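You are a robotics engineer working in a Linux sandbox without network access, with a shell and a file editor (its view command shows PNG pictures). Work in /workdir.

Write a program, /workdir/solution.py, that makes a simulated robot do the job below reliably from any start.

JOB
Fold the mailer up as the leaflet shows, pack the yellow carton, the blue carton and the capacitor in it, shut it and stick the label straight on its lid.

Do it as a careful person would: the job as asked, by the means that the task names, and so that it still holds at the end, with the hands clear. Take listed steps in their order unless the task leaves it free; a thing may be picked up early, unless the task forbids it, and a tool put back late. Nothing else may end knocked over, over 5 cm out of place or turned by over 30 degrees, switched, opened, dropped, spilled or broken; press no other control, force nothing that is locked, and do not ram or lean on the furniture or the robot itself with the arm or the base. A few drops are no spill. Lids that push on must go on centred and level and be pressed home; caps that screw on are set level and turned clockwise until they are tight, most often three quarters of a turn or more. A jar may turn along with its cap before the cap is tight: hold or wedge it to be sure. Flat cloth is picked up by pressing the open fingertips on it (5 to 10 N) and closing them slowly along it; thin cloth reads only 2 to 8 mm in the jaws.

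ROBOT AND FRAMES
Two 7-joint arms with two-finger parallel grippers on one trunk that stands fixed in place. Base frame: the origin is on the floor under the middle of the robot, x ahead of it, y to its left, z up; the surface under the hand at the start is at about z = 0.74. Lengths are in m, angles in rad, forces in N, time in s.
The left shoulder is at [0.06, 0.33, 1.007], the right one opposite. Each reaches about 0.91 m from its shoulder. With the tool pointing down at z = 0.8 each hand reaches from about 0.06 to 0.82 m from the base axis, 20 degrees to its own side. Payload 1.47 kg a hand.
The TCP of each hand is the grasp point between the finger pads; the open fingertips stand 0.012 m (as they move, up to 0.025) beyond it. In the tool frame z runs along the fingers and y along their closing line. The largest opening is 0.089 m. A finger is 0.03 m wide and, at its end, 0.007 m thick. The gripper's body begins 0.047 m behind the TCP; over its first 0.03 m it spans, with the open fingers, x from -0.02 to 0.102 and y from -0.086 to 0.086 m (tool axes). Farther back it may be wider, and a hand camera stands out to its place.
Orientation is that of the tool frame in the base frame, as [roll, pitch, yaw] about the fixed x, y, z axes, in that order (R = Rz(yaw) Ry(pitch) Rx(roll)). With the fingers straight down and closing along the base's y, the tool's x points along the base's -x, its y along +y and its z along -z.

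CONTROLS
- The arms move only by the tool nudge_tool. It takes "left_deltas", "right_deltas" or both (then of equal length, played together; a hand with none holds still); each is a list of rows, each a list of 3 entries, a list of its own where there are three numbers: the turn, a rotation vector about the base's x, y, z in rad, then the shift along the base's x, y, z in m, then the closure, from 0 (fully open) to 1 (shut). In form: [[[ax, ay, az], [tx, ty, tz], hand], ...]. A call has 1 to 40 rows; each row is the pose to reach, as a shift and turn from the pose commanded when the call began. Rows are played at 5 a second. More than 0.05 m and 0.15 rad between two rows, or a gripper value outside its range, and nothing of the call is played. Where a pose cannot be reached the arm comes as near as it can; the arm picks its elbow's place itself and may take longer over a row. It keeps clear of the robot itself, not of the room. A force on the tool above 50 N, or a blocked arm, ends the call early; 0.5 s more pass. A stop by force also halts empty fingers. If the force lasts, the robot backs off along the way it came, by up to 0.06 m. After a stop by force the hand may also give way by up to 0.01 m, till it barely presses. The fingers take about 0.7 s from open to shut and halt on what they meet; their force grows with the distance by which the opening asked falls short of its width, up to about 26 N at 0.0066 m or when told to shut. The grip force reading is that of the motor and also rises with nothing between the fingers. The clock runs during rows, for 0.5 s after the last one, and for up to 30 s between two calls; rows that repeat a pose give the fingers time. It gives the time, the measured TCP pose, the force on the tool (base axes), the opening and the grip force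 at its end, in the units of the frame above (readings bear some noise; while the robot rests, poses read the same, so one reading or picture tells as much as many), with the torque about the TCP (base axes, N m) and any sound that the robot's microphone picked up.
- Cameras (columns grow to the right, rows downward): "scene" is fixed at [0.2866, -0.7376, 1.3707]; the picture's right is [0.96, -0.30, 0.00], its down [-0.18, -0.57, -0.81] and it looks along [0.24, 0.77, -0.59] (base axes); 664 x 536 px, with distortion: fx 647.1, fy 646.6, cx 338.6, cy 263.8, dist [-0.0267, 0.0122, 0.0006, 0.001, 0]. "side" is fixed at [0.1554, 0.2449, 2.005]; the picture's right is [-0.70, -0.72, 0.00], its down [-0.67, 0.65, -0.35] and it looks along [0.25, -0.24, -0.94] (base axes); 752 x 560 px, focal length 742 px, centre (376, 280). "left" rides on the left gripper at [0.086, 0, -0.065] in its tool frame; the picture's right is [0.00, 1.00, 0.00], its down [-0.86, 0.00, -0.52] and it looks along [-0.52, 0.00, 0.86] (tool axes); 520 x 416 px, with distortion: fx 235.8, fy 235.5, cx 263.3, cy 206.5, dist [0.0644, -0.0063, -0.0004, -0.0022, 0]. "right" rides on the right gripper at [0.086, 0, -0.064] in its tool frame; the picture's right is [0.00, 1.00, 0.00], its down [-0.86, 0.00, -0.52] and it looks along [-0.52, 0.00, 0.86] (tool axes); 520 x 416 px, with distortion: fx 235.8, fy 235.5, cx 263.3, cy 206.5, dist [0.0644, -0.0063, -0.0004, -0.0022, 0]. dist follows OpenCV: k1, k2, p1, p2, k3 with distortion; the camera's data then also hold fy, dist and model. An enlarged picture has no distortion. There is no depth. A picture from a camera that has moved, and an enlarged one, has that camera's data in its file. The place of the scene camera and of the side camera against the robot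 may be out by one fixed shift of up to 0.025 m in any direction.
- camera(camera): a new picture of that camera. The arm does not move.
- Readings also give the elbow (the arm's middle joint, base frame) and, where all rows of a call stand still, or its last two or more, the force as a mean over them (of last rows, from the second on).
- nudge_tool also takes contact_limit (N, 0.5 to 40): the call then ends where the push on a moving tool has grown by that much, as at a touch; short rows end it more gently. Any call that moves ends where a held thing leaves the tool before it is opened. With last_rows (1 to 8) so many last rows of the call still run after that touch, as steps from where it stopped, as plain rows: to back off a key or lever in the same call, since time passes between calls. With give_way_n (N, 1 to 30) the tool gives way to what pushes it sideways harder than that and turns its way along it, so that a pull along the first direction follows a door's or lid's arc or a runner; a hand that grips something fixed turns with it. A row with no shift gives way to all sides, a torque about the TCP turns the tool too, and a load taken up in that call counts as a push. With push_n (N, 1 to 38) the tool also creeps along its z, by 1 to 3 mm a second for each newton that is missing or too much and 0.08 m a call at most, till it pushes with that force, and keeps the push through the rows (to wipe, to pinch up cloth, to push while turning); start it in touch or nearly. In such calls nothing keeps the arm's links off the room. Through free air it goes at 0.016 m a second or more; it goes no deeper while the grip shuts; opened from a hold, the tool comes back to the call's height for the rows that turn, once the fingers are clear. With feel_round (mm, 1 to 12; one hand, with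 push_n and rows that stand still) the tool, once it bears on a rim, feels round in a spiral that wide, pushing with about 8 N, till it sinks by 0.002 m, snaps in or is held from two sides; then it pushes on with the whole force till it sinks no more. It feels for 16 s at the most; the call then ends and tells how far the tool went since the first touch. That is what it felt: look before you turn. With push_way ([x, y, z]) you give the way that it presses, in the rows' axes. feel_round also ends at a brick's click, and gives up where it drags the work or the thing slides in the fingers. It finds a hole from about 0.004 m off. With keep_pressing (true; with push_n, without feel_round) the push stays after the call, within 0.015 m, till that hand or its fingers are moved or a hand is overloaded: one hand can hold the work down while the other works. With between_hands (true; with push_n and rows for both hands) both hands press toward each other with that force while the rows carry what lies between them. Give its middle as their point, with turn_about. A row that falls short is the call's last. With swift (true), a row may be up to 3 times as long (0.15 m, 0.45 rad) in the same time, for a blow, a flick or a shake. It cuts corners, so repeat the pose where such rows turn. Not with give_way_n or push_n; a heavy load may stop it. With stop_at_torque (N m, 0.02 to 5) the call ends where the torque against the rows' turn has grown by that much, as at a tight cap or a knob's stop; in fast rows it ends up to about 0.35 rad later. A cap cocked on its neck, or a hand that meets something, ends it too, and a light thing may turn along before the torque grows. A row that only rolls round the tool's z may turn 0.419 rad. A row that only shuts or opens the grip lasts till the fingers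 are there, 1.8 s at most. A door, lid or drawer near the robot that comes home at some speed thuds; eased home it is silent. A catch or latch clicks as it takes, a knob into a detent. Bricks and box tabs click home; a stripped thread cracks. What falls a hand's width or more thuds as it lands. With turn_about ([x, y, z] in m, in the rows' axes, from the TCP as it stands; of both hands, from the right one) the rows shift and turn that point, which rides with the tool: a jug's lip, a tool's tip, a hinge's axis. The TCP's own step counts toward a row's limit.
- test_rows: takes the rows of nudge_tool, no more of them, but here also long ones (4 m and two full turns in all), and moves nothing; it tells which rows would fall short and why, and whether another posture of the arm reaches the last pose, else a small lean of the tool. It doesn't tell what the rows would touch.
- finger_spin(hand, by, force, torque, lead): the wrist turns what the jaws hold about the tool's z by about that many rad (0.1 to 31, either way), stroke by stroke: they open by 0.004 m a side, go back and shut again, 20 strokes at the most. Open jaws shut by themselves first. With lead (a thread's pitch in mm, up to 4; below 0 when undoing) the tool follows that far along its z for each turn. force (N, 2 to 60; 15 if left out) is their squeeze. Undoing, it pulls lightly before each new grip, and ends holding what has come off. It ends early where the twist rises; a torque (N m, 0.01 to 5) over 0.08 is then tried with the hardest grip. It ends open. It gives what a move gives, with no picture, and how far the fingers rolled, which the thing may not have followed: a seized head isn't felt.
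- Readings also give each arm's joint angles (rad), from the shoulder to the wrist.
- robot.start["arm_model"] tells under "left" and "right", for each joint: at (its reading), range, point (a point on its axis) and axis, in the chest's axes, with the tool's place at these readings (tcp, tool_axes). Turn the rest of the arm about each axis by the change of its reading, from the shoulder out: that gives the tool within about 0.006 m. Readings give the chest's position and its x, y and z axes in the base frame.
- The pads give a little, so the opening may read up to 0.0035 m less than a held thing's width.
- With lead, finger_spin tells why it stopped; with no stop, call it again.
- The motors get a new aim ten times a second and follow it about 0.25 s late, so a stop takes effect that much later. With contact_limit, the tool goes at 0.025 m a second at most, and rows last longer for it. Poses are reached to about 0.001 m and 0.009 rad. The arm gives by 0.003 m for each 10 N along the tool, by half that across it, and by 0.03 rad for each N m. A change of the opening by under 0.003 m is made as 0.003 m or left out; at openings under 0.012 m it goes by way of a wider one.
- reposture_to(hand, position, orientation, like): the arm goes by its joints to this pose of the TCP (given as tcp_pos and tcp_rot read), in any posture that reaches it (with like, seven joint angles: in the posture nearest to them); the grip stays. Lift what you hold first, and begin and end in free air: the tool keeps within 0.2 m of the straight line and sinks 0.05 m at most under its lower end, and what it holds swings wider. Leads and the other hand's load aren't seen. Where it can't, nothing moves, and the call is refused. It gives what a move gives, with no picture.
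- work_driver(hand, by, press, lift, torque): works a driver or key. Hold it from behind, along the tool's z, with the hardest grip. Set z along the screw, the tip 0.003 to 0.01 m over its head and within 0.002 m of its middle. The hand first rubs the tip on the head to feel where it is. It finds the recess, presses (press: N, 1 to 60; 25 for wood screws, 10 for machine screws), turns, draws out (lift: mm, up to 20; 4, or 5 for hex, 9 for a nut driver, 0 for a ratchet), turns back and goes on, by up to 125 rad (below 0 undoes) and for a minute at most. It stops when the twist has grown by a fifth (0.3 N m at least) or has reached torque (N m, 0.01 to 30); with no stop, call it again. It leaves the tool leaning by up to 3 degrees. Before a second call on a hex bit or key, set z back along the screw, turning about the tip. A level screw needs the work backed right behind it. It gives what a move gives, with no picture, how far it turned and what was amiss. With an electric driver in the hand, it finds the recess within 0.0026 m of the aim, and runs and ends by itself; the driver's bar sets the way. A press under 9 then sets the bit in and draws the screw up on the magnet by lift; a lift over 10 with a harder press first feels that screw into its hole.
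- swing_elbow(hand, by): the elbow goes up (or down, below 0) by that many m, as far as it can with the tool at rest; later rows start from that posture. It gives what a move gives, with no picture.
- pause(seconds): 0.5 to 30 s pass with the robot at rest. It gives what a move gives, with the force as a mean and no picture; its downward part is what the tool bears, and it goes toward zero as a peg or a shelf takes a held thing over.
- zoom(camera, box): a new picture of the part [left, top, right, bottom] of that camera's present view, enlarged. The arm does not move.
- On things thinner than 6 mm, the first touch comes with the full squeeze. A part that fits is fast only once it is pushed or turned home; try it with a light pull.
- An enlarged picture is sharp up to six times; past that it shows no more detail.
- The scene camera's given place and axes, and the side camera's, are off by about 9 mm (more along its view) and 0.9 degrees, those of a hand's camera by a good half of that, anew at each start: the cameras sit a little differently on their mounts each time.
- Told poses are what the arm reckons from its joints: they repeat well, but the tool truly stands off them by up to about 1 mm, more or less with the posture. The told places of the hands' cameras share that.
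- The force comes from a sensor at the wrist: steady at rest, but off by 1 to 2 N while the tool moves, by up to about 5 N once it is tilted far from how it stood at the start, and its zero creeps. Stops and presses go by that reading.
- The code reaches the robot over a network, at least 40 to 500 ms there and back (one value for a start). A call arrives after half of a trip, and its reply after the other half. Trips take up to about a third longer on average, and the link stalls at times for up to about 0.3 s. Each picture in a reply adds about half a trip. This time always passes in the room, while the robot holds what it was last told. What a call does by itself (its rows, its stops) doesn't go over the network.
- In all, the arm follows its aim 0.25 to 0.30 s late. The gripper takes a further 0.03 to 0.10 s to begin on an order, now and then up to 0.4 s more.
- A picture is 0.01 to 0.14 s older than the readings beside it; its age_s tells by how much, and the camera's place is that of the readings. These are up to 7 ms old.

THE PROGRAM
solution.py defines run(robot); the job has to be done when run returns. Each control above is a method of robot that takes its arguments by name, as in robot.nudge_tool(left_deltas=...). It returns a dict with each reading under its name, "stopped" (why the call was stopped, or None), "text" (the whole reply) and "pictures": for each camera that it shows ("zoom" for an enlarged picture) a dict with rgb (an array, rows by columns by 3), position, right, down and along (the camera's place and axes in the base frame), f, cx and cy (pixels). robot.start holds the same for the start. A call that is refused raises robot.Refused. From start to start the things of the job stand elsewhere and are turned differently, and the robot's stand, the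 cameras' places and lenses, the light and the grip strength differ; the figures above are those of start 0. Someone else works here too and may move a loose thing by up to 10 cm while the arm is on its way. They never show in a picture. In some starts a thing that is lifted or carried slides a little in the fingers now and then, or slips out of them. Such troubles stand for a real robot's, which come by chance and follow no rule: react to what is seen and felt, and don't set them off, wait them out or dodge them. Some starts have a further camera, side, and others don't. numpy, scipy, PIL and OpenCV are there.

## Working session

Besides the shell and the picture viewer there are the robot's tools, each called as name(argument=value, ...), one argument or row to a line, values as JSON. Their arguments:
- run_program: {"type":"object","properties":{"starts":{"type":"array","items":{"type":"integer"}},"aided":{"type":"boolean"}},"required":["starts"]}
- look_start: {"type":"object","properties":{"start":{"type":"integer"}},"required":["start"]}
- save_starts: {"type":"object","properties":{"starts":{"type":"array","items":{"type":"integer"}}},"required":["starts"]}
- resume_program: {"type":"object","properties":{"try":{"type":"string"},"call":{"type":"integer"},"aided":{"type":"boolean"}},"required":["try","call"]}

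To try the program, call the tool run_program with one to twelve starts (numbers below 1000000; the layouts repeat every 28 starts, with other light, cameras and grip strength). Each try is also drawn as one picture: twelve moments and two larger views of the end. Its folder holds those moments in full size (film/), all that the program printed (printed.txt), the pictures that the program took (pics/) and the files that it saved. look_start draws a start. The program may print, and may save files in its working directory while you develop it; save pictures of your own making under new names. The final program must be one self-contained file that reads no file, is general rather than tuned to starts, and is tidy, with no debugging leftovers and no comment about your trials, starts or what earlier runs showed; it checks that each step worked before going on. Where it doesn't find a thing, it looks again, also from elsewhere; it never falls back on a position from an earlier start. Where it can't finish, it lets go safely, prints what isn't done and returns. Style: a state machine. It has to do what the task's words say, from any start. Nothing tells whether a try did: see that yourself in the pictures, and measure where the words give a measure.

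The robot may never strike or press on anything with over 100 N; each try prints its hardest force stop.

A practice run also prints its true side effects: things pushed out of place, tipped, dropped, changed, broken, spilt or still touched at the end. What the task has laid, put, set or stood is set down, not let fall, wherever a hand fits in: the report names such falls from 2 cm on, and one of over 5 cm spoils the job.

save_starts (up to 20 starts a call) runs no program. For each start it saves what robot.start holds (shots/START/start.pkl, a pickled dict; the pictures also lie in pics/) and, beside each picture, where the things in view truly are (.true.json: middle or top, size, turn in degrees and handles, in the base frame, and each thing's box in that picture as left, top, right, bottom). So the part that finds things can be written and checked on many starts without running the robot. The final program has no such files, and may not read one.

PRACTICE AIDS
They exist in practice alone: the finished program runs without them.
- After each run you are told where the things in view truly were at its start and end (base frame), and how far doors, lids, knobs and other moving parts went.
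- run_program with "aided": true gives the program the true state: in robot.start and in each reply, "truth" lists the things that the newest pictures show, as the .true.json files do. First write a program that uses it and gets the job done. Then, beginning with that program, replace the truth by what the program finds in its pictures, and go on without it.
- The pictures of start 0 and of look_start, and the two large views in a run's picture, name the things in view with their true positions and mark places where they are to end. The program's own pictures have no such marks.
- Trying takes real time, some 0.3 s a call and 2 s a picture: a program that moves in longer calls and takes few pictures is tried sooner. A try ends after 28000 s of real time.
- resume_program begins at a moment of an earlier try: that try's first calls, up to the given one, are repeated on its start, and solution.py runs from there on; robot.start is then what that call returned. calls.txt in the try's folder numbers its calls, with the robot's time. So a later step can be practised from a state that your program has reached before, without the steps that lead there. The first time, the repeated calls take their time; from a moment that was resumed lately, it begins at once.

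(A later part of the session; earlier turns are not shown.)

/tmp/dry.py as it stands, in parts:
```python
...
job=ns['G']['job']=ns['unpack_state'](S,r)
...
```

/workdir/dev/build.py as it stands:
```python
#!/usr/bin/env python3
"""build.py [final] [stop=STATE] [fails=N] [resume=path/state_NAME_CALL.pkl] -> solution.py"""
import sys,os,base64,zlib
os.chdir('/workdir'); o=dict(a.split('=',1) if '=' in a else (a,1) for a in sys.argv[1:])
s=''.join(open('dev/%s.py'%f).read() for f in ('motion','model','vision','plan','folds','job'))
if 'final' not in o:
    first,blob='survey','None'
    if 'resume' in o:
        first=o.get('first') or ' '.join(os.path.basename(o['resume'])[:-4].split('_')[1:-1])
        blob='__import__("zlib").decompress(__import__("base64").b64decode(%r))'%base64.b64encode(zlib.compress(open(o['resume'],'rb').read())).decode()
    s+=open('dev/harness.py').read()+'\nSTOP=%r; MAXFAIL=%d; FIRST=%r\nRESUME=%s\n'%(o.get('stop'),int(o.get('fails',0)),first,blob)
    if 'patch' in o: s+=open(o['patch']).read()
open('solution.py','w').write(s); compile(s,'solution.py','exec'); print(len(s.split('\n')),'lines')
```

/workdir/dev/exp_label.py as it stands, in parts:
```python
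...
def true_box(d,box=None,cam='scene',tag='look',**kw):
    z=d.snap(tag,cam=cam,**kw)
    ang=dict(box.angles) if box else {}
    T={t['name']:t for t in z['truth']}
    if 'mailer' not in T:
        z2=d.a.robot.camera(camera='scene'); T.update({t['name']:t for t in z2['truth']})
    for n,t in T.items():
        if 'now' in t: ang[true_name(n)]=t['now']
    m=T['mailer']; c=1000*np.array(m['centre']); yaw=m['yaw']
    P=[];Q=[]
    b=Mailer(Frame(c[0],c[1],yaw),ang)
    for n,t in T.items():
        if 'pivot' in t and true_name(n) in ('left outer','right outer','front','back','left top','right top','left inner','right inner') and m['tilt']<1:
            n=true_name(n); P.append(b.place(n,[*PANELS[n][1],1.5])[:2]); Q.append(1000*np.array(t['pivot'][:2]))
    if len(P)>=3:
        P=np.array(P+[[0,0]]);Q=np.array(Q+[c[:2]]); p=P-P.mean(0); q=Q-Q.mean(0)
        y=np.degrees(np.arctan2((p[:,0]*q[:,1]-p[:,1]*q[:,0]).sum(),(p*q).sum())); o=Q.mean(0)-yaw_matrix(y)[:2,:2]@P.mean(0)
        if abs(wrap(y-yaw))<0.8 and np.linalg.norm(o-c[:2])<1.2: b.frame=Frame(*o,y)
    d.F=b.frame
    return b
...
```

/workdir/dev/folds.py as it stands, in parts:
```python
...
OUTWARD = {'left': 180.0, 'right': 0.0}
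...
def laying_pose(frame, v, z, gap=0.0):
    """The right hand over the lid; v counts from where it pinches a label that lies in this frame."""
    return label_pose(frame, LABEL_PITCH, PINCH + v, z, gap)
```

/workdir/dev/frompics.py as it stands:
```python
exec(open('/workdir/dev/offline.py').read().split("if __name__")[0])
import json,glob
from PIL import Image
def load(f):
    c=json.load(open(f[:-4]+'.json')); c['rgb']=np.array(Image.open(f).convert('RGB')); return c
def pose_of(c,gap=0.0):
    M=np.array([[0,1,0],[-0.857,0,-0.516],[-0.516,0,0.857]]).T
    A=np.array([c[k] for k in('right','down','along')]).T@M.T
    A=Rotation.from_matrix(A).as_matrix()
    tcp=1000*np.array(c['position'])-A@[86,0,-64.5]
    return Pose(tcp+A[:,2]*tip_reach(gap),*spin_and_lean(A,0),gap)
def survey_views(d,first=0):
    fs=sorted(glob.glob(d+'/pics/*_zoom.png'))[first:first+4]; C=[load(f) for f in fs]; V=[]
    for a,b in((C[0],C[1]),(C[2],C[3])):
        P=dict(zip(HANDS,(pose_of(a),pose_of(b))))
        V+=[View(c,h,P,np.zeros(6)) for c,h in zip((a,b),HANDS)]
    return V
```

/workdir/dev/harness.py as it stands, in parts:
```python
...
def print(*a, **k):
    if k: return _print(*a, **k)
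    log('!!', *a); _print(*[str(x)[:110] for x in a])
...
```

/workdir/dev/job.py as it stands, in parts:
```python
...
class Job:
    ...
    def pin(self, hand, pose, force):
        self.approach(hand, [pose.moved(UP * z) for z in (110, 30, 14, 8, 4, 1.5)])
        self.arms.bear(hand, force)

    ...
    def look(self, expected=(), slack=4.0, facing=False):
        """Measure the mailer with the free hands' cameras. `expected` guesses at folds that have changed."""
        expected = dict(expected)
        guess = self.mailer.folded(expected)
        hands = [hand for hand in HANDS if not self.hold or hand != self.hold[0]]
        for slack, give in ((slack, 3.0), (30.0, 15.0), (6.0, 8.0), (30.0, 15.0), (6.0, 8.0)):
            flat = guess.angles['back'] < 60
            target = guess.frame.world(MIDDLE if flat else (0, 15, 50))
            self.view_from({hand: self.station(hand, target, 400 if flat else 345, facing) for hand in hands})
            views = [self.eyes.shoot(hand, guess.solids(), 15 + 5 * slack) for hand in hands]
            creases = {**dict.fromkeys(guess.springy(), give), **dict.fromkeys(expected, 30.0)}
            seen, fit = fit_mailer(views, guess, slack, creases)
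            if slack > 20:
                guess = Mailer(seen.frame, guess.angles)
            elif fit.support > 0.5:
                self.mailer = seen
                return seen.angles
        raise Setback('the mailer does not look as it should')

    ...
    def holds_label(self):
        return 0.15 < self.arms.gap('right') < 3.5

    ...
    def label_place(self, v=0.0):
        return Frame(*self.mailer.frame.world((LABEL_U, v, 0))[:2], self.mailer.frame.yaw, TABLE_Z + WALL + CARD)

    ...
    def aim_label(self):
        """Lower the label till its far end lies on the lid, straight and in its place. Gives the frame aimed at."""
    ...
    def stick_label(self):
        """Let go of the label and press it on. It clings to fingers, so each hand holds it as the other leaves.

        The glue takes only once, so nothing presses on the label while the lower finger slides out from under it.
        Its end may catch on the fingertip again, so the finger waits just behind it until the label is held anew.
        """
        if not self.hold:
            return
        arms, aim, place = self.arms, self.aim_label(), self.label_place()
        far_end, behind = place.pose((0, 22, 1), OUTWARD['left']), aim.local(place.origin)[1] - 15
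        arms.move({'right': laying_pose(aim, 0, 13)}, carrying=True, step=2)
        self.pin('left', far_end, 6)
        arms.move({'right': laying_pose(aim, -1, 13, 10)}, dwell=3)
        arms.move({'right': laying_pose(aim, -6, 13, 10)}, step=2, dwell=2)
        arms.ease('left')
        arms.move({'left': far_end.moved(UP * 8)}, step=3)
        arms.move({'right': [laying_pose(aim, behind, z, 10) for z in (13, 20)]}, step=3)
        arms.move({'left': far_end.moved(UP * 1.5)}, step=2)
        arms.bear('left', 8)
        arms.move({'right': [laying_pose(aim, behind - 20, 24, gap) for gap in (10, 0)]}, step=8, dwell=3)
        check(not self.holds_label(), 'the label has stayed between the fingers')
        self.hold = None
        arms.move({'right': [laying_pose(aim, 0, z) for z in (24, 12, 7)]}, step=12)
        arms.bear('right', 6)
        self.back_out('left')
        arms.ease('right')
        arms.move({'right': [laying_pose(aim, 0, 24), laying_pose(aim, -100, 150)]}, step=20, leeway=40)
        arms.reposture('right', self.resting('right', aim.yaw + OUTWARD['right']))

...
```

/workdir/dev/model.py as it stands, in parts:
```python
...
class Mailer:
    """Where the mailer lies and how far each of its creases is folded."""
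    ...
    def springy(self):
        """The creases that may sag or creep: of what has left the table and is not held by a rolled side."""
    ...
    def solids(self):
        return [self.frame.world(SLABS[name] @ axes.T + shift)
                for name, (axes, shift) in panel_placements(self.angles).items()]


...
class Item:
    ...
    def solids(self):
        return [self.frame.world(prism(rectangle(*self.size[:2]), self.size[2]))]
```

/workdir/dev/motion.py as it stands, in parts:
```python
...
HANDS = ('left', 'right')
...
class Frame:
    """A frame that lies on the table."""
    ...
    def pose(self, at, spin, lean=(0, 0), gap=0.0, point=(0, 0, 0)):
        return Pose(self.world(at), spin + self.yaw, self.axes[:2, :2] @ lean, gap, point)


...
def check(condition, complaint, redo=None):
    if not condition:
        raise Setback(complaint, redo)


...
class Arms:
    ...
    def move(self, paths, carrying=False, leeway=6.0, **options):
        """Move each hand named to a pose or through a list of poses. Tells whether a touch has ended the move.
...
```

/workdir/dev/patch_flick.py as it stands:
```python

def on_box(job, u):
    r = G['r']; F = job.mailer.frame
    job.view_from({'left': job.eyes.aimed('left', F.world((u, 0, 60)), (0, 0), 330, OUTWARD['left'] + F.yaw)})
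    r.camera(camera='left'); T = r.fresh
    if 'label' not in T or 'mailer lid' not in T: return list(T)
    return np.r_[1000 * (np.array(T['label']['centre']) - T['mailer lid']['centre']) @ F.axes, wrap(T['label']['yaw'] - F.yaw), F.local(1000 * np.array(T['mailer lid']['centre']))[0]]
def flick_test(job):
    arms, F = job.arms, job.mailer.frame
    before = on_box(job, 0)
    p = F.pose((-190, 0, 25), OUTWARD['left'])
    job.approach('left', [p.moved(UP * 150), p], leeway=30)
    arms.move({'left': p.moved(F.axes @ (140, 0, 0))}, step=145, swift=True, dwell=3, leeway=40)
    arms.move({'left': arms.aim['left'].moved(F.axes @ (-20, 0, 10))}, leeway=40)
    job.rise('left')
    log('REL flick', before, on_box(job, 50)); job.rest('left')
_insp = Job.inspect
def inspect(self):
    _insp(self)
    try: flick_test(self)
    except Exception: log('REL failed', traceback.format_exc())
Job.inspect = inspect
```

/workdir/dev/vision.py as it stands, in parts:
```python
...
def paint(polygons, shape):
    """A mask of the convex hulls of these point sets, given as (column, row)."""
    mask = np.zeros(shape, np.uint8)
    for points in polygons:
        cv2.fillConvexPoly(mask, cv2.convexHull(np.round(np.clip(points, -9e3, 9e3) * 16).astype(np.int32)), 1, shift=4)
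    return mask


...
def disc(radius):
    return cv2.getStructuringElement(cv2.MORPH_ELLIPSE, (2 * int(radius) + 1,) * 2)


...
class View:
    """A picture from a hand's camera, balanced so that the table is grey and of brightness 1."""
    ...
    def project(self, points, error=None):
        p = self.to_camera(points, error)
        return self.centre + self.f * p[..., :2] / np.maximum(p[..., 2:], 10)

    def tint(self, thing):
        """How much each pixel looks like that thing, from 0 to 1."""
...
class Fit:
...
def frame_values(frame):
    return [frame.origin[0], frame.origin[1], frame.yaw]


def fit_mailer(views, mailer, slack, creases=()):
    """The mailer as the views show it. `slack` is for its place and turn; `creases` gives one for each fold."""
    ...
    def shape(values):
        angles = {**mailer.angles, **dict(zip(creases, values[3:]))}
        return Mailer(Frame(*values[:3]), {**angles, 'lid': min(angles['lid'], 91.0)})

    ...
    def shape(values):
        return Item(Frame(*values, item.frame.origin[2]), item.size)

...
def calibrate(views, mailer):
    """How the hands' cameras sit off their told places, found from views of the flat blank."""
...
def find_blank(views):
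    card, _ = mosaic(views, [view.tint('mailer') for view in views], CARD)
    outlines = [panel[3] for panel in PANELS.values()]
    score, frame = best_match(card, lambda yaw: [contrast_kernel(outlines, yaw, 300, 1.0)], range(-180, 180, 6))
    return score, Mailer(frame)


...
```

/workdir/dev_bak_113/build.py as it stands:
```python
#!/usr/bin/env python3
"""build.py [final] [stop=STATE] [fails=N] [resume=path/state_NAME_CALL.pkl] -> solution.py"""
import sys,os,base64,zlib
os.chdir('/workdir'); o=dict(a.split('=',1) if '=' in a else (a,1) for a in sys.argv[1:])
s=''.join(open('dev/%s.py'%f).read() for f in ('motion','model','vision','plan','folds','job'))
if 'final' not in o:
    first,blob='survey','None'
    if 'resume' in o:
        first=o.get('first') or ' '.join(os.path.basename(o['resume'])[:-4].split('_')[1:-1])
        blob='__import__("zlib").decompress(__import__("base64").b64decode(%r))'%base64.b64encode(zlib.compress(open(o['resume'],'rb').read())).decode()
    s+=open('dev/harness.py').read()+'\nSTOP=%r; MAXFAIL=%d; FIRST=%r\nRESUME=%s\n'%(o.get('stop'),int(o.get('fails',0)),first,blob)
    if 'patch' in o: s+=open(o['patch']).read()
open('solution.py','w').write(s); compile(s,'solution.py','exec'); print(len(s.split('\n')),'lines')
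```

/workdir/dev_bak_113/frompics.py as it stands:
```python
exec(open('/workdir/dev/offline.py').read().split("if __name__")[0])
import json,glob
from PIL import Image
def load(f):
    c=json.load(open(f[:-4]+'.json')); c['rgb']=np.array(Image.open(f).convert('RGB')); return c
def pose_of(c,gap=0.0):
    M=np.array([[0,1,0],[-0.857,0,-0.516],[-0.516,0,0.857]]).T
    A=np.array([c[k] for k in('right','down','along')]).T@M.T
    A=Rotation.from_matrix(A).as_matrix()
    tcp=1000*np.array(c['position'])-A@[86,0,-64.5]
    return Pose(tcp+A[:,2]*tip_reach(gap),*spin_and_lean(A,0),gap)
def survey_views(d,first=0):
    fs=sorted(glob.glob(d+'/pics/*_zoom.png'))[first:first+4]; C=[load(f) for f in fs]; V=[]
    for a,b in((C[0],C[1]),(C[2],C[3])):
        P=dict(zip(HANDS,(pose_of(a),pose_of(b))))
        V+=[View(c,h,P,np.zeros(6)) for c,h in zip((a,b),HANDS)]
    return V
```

View /workdir/v/a114.png

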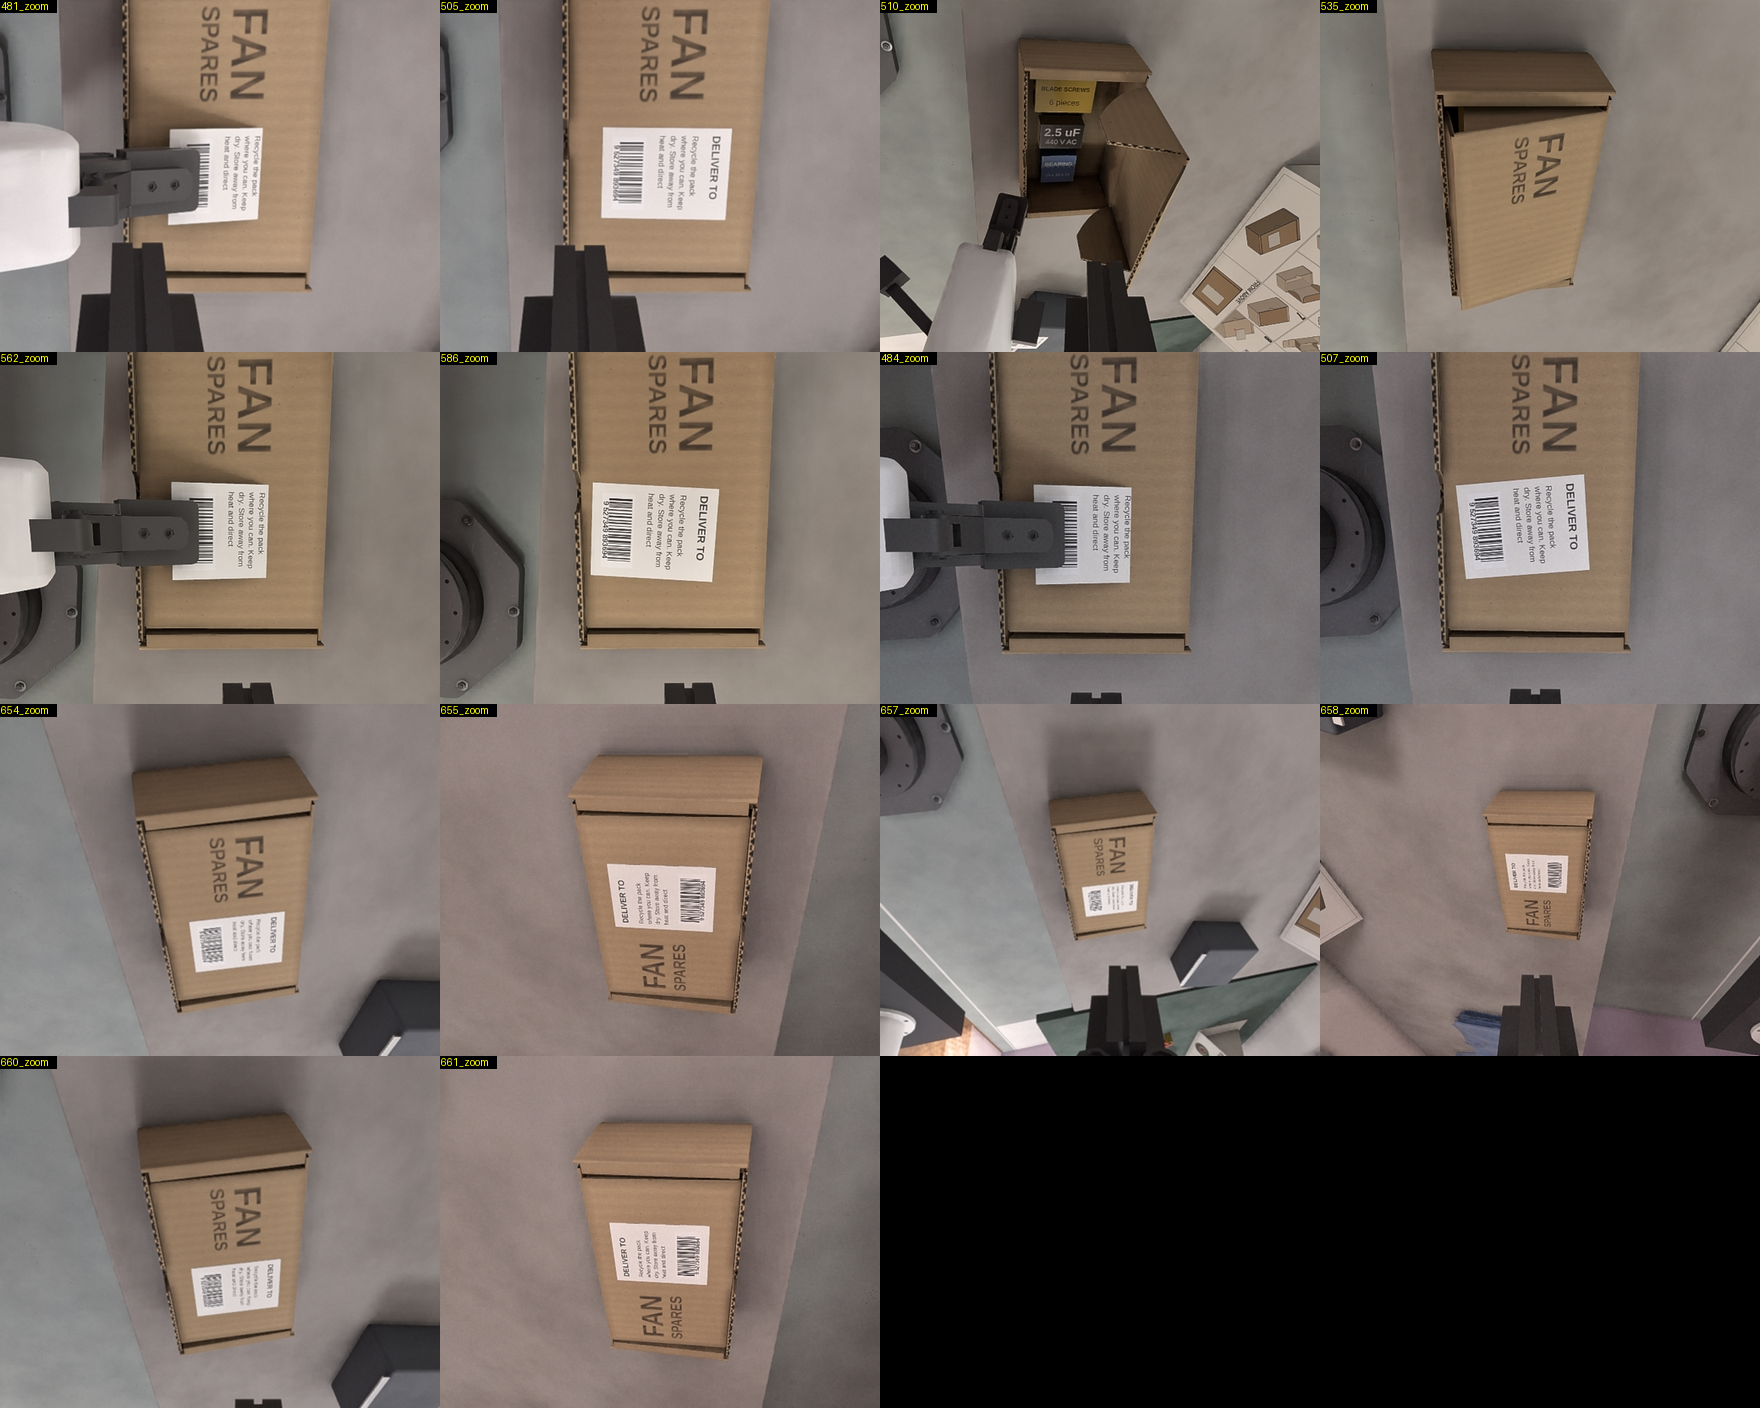

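```bash
cd /workdir && cat > /tmp/t206.py <<'E'
exec(open('/workdir/dev/frompics.py').read())
d='/workdir/runs/114_start206/pics/'
fs=sorted(glob.glob(d+'*zoom.png')); names=[f[-12:-9] for f in fs]; print(names[-100:-80])
ang=dict(Mailer(Frame(0,0,0)).angles); ang={k:90.0 for k in ang}; ang.update({'tuck':88,'left top':92,'right top':92,'left inner':88,'right inner':88})
tiles=[]
i=names.index('505')
for a,b in((names[i+1],names[i+2]),('654','655'),('660','661'),(names[names.index('481')-3],names[names.index('481')-2])):
    C=[load(d+x+'_zoom.png') for x in(a,b)]; P=dict(zip(HANDS,map(pose_of,C))); V=[View(c,h,P,np.zeros(6)) for c,h in zip(C,HANDS)]
    M=Mailer(Frame(532,-29,-90),ang); m,fit=fit_mailer(V,M,4.0,{'lid':30.})
    print(a,b,np.round(frame_values(m.frame)),round(m.angles['lid']),round(fit.support,2))
    for v in V:
        mask=paint([v.project(s) for s in m.solids()],v.shape); ins=cv2.erode(mask,disc(5))>0; ring=(cv2.dilate(mask,disc(25))-cv2.dilate(mask,disc(8)))>0
        print('   warm card',np.percentile(v.warm[ins],[30,50,80]).round(2),'ring',np.percentile(v.warm[ring],[10,50,90]).round(2),'green',np.median(v.green[ins]).round(2),np.median(v.green[ring]).round(2))
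        t=cv2.cvtColor((v.tint('mailer')*255).astype(np.uint8),cv2.COLOR_GRAY2BGR); cs,_=cv2.findContours(mask,cv2.RETR_EXTERNAL,cv2.CHAIN_APPROX_NONE); cv2.drawContours(t,cs,-1,(0,0,255),1)
        tiles.append(cv2.resize(t,(400,320)))
cv2.imwrite('/workdir/v/t206.png',np.vstack([np.hstack(tiles[:4]),np.hstack(tiles[4:])]))
E
python3 /tmp/t206.py
```

```text
['437', '456', '457', '459', '460', '462', '463', '465', '481', '505', '514', '515', '517', '518', '521', '522', '524', '525', '527', '528']
514 515 [530. -27. -92.] 91 0.49
   warm card [0.3  0.31 0.37] ring [-0.01 -0.    0.06] green 0.07 -0.0
   warm card [0.28 0.3  0.31] ring [-0.01  0.01  0.02] green 0.07 -0.01
654 655 [531. -27. -92.] 91 0.57
   warm card [0.3  0.31 0.37] ring [-0.01 -0.    0.06] green 0.07 -0.0
   warm card [0.28 0.3  0.31] ring [-0.01  0.01  0.02] green 0.07 -0.01
660 661 [531. -27. -93.] 91 0.56
   warm card [0.3  0.31 0.37] ring [-0.01 -0.    0.06] green 0.07 -0.0
   warm card [0.28 0.3  0.31] ring [-0.    0.01  0.02] green 0.07 -0.01
462 463 [529. -25. -93.] 89 0.51
   warm card [0.3  0.31 0.36] ring [-0.01 -0.    0.06] green 0.07 -0.0
   warm card [0.29 0.3  0.31] ring [-0.01  0.01  0.02] green 0.07 -0.0
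```

View /workdir/v/t206.png

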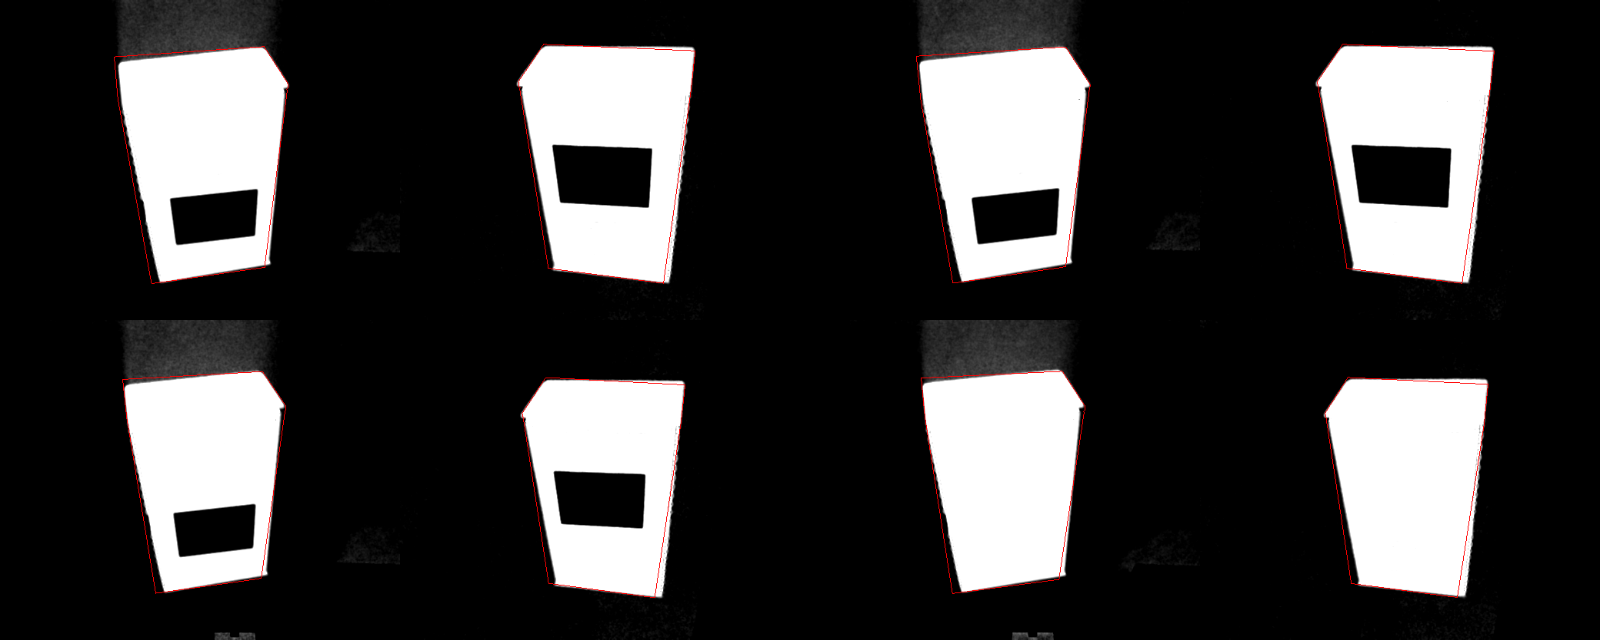

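```bash
cd /workdir && cat > /tmp/t206.py <<'E'
exec(open('/workdir/dev/frompics.py').read())
np.set_printoptions(suppress=True,precision=1)
D='/workdir/runs/114_start206'; d=D+'/pics/'
names=[f[-12:-9] for f in sorted(glob.glob(d+'*zoom.png'))]; print(names[:60])
def pair(a,b,E):
    C=[load(d+x+'_zoom.png') for x in(a,b)]; P=dict(zip(HANDS,map(pose_of,C))); return [View(c,h,P,E[h]) for c,h in zip(C,HANDS)]
Z={h:np.zeros(6) for h in HANDS}
V=survey_views(D); m,E,fit=calibrate(V+pair(names[4],names[5],Z),find_blank(V)[1]); print(frame_values(m.frame),E,fit.support)
ang={k:90.0 for k in m.angles}; ang.update({'tuck':88,'left top':92,'right top':92,'left inner':88,'right inner':88,'left wing':92,'right wing':92,'front':89,'back':89})
tiles=[]
for a,b in(('456','457'),('462','463'),('514','515'),('660','661')):
    V=pair(a,b,E); M=Mailer(Frame(532,-29,-90),ang); m,fit=fit_mailer(V,M,4.0,{**dict.fromkeys(M.springy(),3.),'lid':30.})
    print(a,b,np.round(frame_values(m.frame)),{k:round(m.angles[k]) for k in M.springy()},round(fit.support,2),[round(fit_mailer([v],M,4.0,{'lid':30.})[1].support,2) for v in V],[v.told[0].round() for v in V],[round(v.f) for v in V])
    for v in V:
        mask=paint([v.project(s) for s in m.solids()],v.shape)
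        t=cv2.cvtColor((v.tint('mailer')*255).astype(np.uint8),cv2.COLOR_GRAY2BGR); cs,_=cv2.findContours(mask,cv2.RETR_EXTERNAL,cv2.CHAIN_APPROX_NONE); cv2.drawContours(t,cs,-1,(0,0,255),1)
        tiles.append(t[:416,60:480] if t.shape[0]>=416 and t.shape[1]>=480 else cv2.resize(t,(420,416)))
cv2.imwrite('/workdir/v/t206.png',np.vstack([np.hstack(tiles[:4]),np.hstack(tiles[4:])]))
E
python3 /tmp/t206.py; grep -a -h "  look" runs/112_start*/log.txt | grep -a "lid=9" | awk '{print $3, $5}' | sort | tr '\n' ';'; grep -a -h "cal sup" runs/112_start*/log.txt | cut -c1-130
```

```text
['007', '008', '010', '011', '014', '015', '018', '021', '024', '045', '046', '056', '057', '066', '067', '074', '075', '096', '111', '120', '137', '138', '146', '162', '174', '190', '204', '229', '230', '238', '249', '271', '272', '277', '289', '290', '298', '317', '323', '343', '349', '363', '365', '366', '368', '370', '372', '380', '390', '404', '413', '425', '437', '456', '457', '459', '460', '462', '463', '465']
[np.float64(589.8537267193385), np.float64(-36.132099936789295), -13.70313270013608] {'left': array([-1.3,  2.7, -2.7, -0.3, -0.1,  0.1]), 'right': array([-2.4,  0.6,  1.1,  0.2, -0.2, -0.4])} 0.9777777777777777
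456 457 [531. -28. -91.] {'lid': 91, 'tuck': 88, 'left wing': 92, 'right wing': 92} 0.43 [np.float64(0.8), np.float64(0.81)] [array([ 503.,  184., 1055.]), array([ 480., -240., 1055.])] [564, 558]
462 463 [531. -26. -90.] {'lid': 91, 'tuck': 88, 'left wing': 92, 'right wing': 92} 0.65 [np.float64(0.81), np.float64(0.83)] [array([ 495.,  188., 1055.]), array([ 471., -237., 1055.])] [522, 524]
514 515 [533. -27. -90.] {'lid': 91, 'tuck': 88, 'left wing': 92, 'right wing': 92} 0.35 [np.float64(0.81), np.float64(0.81)] [array([ 497.,  188., 1054.]), array([ 474., -234., 1055.])] [556, 564]
660 661 [533. -28. -90.] {'lid': 91, 'tuck': 88, 'left wing': 92, 'right wing': 92} 0.35 [np.float64(0.81), np.float64(0.82)] [array([ 496.,  185., 1055.]), array([ 472., -238., 1055.])] [516, 524]
lr 0.57;lr 0.61;lr 0.66;lr 0.69;lr 0.71;lr 0.73;lr 0.74;lr 0.74;lr 0.75;lr 0.76;lr 0.76;lr 0.76;lr 0.76;lr 0.76;lr 0.77;lr 0.77;lr 0.78;lr 0.78;lr 0.78;lr 0.78;lr 0.79;lr 0.79;lr 0.80;  cal sup 0.97 err [0.4,1.1,0] [1.8,5.2,-11.7,0.1,-0.2,0.3] [0.9,-1.2,0.2,-0.2,-0.8,-0.3]
  cal sup 0.96 err [-0.3,-0.2,0.4] [4.2,-10.7,-8.8,-0.1,0.6,0.2] [3.6,-3.6,8.8,0.4,0.1,0.3]
  cal sup 0.96 err [0.4,0.6,-0.1] [1.1,2.6,-5.7,-0.5,-0.7,-0.1] [2.3,-2.3,-1.6,-0.1,0.1,0.8]
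  cal sup 0.98 err [-0.4,0.7,0] [2.6,1.8,4.7,-0.7,-0.2,0.3] [6.1,-1,2.6,0.1,0.4,-0.3]
  cal sup 0.97 err [-0.2,-1.2,-0.3] [9.2,-4.2,-3.8,-0.2,0.2,0.3] [1.6,-1.9,-2.6,-1,-0,0.3]
  cal sup 0.97 err [-0.4,1.4,-0.4] [-2.6,3.7,-1.6,-0.2,-0.2,0.3] [-1.2,-2.4,-6.5,-0.2,-0.2,0.3]
  cal sup 0.97 err [0.7,-0.1,0.1] [-0.8,-5.7,-9.2,-0.3,-0.2,0] [-0.5,-3.7,7,0,-0.2,0.6]
  cal sup 0.97 err [-0.9,0.3,0.4] [-1.1,-0.4,-2.9,-0.5,0.2,-0.3] [-1.6,-4.7,6.1,-0.1,0.2,0.6]
  cal sup 0.97 err [1.1,0.4,0.4] [-2.6,-2.3,9.7,-0.1,-0.2,-0.1] [1.2,-0.9,3.4,-0.1,-0.1,0.3]
  cal sup 0.96 err [-1.3,-0.2,0.4] [-1.4,3.7,0.8,-0.3,-0.2,0] [1.4,-2,-2.1,0.1,-0.2,0.2]
  cal sup 0.97 err [0,1.3,0] [-5.6,5.4,8.1,-0.6,-0.1,0.4] [-3.1,-2.1,6.1,0.3,0.5,-0.2]
  cal sup 0.96 err [0.1,-1,-0] [1.2,-1.9,-3.4,0.2,0.9,-0.2] [-5.5,-1,-5,-0.3,0.1,0.2]
```

View /workdir/v/t206.png

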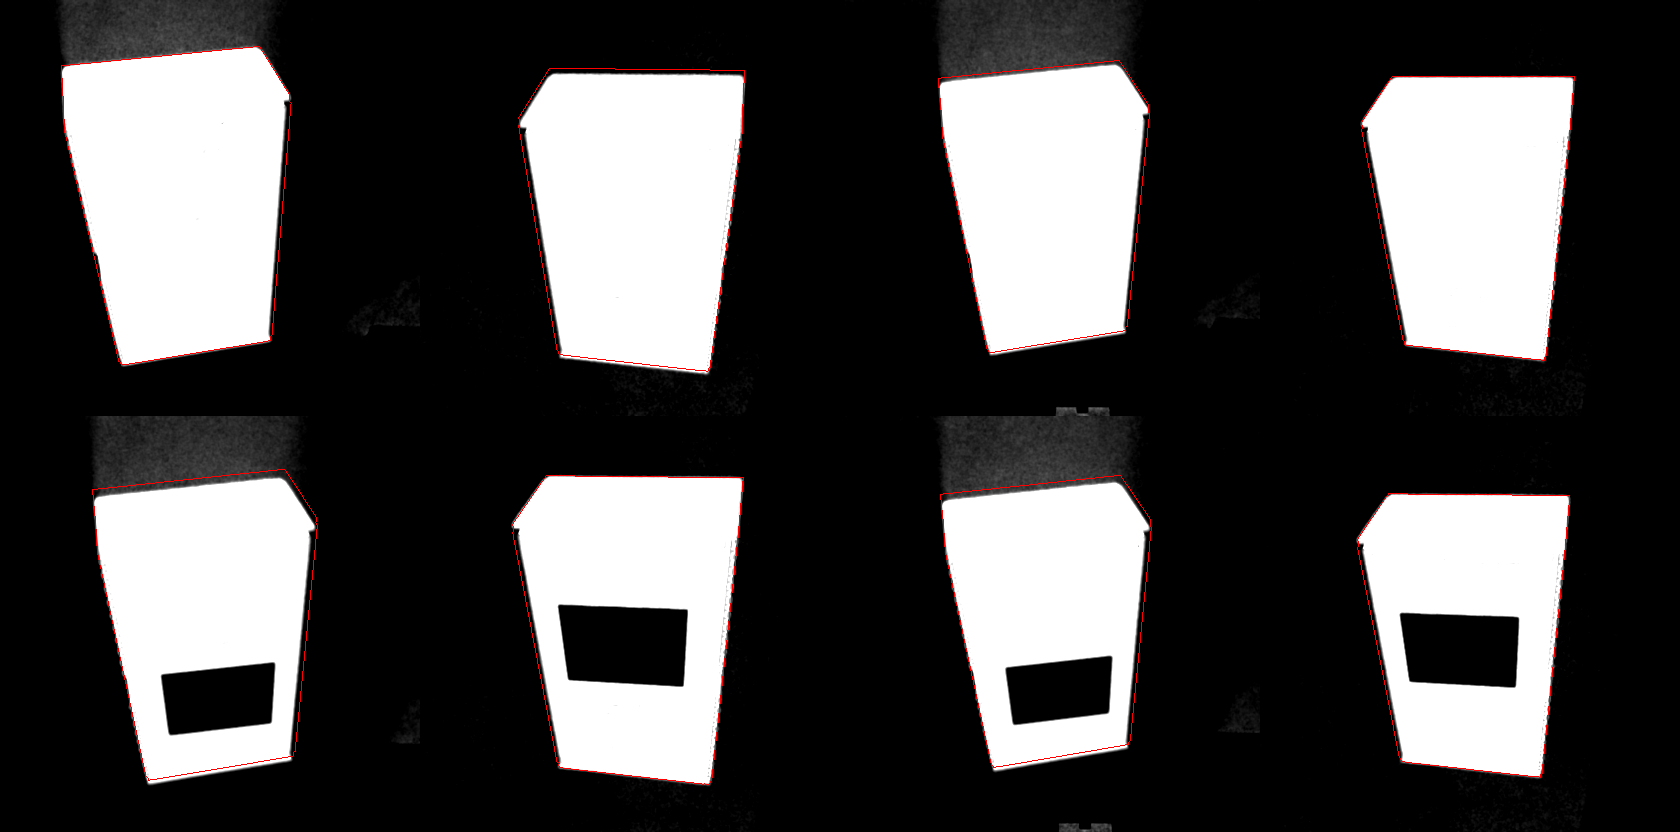

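```bash
cd /workdir && python3 - <<'E'
p='/workdir/dev/job.py'; s=open(p).read()
s=s.replace("            elif fit.support > 0.5:\n                self.mailer = seen","            elif fit.support > 0.5 or all(fit_mailer([view], seen, 2.0)[1].support > 0.6 for view in views):\n                self.mailer = seen")
old=s[s.index("        The glue takes only once, so nothing presses"):s.index("        check(not self.holds_label(), 'the label has stayed between")]
new='''        The glue takes only once, so the near end is kept high: it cannot lie down while a finger still pulls at it.
        """
        if not self.hold:
            return
        arms, aim = self.arms, self.aim_label()
        arms.move({'right': laying_pose(aim, 3, 20)}, carrying=True, step=2)
        self.pin('left', self.label_place().pose((0, 22, 1), OUTWARD['left']), 8)
        arms.move({'right': laying_pose(aim, 2, 20, 10)}, dwell=3)
        arms.move({'right': laying_pose(aim, -28, 20, 10)}, step=3)
        arms.move({'right': [laying_pose(aim, -34, 24, gap) for gap in (10, 0)]}, dwell=3)
'''
s=s.replace(old,new); open(p,'w').write(s)
E
sed -n '/def stick_label/,/def smooth_label/p' dev/job.py
cat >> /tmp/t206.py <<'E'
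for a,b in(('456','457'),('514','515'),('660','661')):
    V=pair(a,b,E); M=Mailer(Frame(532,-29,-90),ang); m,fit=fit_mailer(V,M,4.0,{**dict.fromkeys(M.springy(),3.),'lid':30.})
    print('own',round(fit.support,2),[round(fit_mailer([v],m,2.0)[1].support,2) for v in V])
E
python3 /tmp/t206.py | grep own; python3 dev/build.py fails=30 patch=dev/patch_flick.py && python3 /tmp/dry.py && sed -E 's/ J\[[^]]*\]//g' /tmp/log.txt | grep -a -E "stick_label|bear|ease" | cut -c1-120
```

```text
    def stick_label(self):
        """Let go of the label and press it on. It clings to fingers, so each hand holds it as the other leaves.

        The glue takes only once, so the near end is kept high: it cannot lie down while a finger still pulls at it.
        """
        if not self.hold:
            return
        arms, aim = self.arms, self.aim_label()
        arms.move({'right': laying_pose(aim, 3, 20)}, carrying=True, step=2)
        self.pin('left', self.label_place().pose((0, 22, 1), OUTWARD['left']), 8)
        arms.move({'right': laying_pose(aim, 2, 20, 10)}, dwell=3)
        arms.move({'right': laying_pose(aim, -28, 20, 10)}, step=3)
        arms.move({'right': [laying_pose(aim, -34, 24, gap) for gap in (10, 0)]}, dwell=3)
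        check(not self.holds_label(), 'the label has stayed between the fingers')
        self.hold = None
        arms.move({'right': [laying_pose(aim, 0, z) for z in (24, 12, 7)]}, step=12)
        arms.bear('right', 6)
        self.back_out('left')
        arms.ease('right')
        arms.move({'right': [laying_pose(aim, 0, 24), laying_pose(aim, -100, 150)]}, step=20, leeway=40)
        arms.reposture('right', self.resting('right', aim.yaw + OUTWARD['right']))

    def smooth_label(self):
own 0.43 [np.float64(0.77), np.float64(0.79)]
own 0.35 [np.float64(0.77), np.float64(0.8)]
own 0.35 [np.float64(0.78), np.float64(0.82)]
2296 lines
  . 404 t911 stick_label r [20,-16.9,82.5] [0.7,1.4,0.8] g0.4 | LAB [397.1,70.3,174] yaw-9 tilt 46 
  . 407 t911 bear l [18.7,19.8,64.7] [0.4,0.1,-0.1] g0.0 | 
  . 408 t911 stick_label l [18.7,19.8,64.7] [0.4,0.1,-0.1] g0.0 r [20,-16,87.2] [0.7,1.4,0.8] g10.0 | LAB [397.1,70.3,17
  . 409 t911 stick_label l [18.7,19.8,64.7] [0.4,0.1,-0.1] g0.0 r [20,-46,87.2] [0.7,1.4,0.8] g10.0 | LAB [397.1,70.3,17
  . 410 t911 stick_label l [18.7,19.8,64.7] [0.4,0.1,-0.1] g0.0 r [20,-53.9,86.5] [0.7,1.4,0.8] g0.0 | LAB [397.1,70.3,1
  . 411 t911 stick_label l [18.7,19.8,64.7] [0.4,0.1,-0.1] g0.0 r [20,-19.9,69.5] [0.7,1.4,0.8] g0.0 | LAB [397.1,70.3,1
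  . 412 t911 bear l [18.7,19.8,64.7] [0.4,0.1,-0.1] g0.0 r [21.1,-21.3,69.5] [0.7,1.4,0.8] g0.0 | 
  . 413 t911 ease l [20,21.8,69.9] [0.4,0.1,-0.1] g0.0 r [21.1,-21.3,69.5] [0.7,1.4,0.8] g0.0 | 
  . 417 t911 ease r [20,-19.9,73.4] [0.7,1.4,0.8] g0.0 | 
  . 418 t911 stick_label r [20,-120,212] [0.7,1.4,0.8] g0.0 | LAB [397.1,70.3,174] yaw-9 tilt 46 
```

```bash
cd /workdir && ls runs | tail -3 && grep -n "def stick_label" -A70 dev/job.py
```

```text
114_start213
114_start225
114_start228
865:    def stick_label(self):
866-        """Let go of the label and press it on. It clings to fingers, so each hand holds it as the other leaves.
867-
868-        The glue takes only once, so the near end is kept high: it cannot lie down while a finger still pulls at it.
869-        """
870-        if not self.hold:
871-            return
872-        arms, aim = self.arms, self.aim_label()
873-        arms.move({'right': laying_pose(aim, 3, 20)}, carrying=True, step=2)
874-        self.pin('left', self.label_place().pose((0, 22, 1), OUTWARD['left']), 8)
875-        arms.move({'right': laying_pose(aim, 2, 20, 10)}, dwell=3)
876-        arms.move({'right': laying_pose(aim, -28, 20, 10)}, step=3)
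877-        arms.move({'right': [laying_pose(aim, -34, 24, gap) for gap in (10, 0)]}, dwell=3)
878-        check(not self.holds_label(), 'the label has stayed between the fingers')
879-        self.hold = None
880-        arms.move({'right': [laying_pose(aim, 0, z) for z in (24, 12, 7)]}, step=12)
881-        arms.bear('right', 6)
882-        self.back_out('left')
883-        arms.ease('right')
884-        arms.move({'right': [laying_pose(aim, 0, 24), laying_pose(aim, -100, 150)]}, step=20, leeway=40)
885-        arms.reposture('right', self.resting('right', aim.yaw + OUTWARD['right']))
886-
887-    def smooth_label(self):
888-        """Dab the label down from end to end."""
889-        u, v, askew = self.look_at_lid(raised=0)
890-        place = self.label_place()
891-        label = Frame(*place.world((u, v, 0))[:2], place.yaw + askew, place.origin[2])
892-        dabs = [label.pose((a, b, z), OUTWARD['left'])
893-                for b in (27, 13, 0, -13, -27) for a in (-10, 10) for z in (7, 0, -6, -6, -6, 7)]
894-        self.approach('left', [dabs[0].moved(UP * 100)], dabs[:1])
895-        self.arms.move({'left': dabs})
896-        self.back_out('left')
897-
898-    def inspect(self):
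899-        check(self.look({'lid': 90})['lid'] > 80, 'the lid has come open')
900-        u, v, askew = self.look_at_lid(raised=0)
901-        self.rest(*HANDS)
902-        off = np.hypot(u, v)
903-        check(off < 12 and abs(askew) < 6, f'the label sticks {off:.0f} mm and {abs(askew):.0f} degrees off its place')
904-
905-
906-def run(robot):
907-    Job(robot).run()
```

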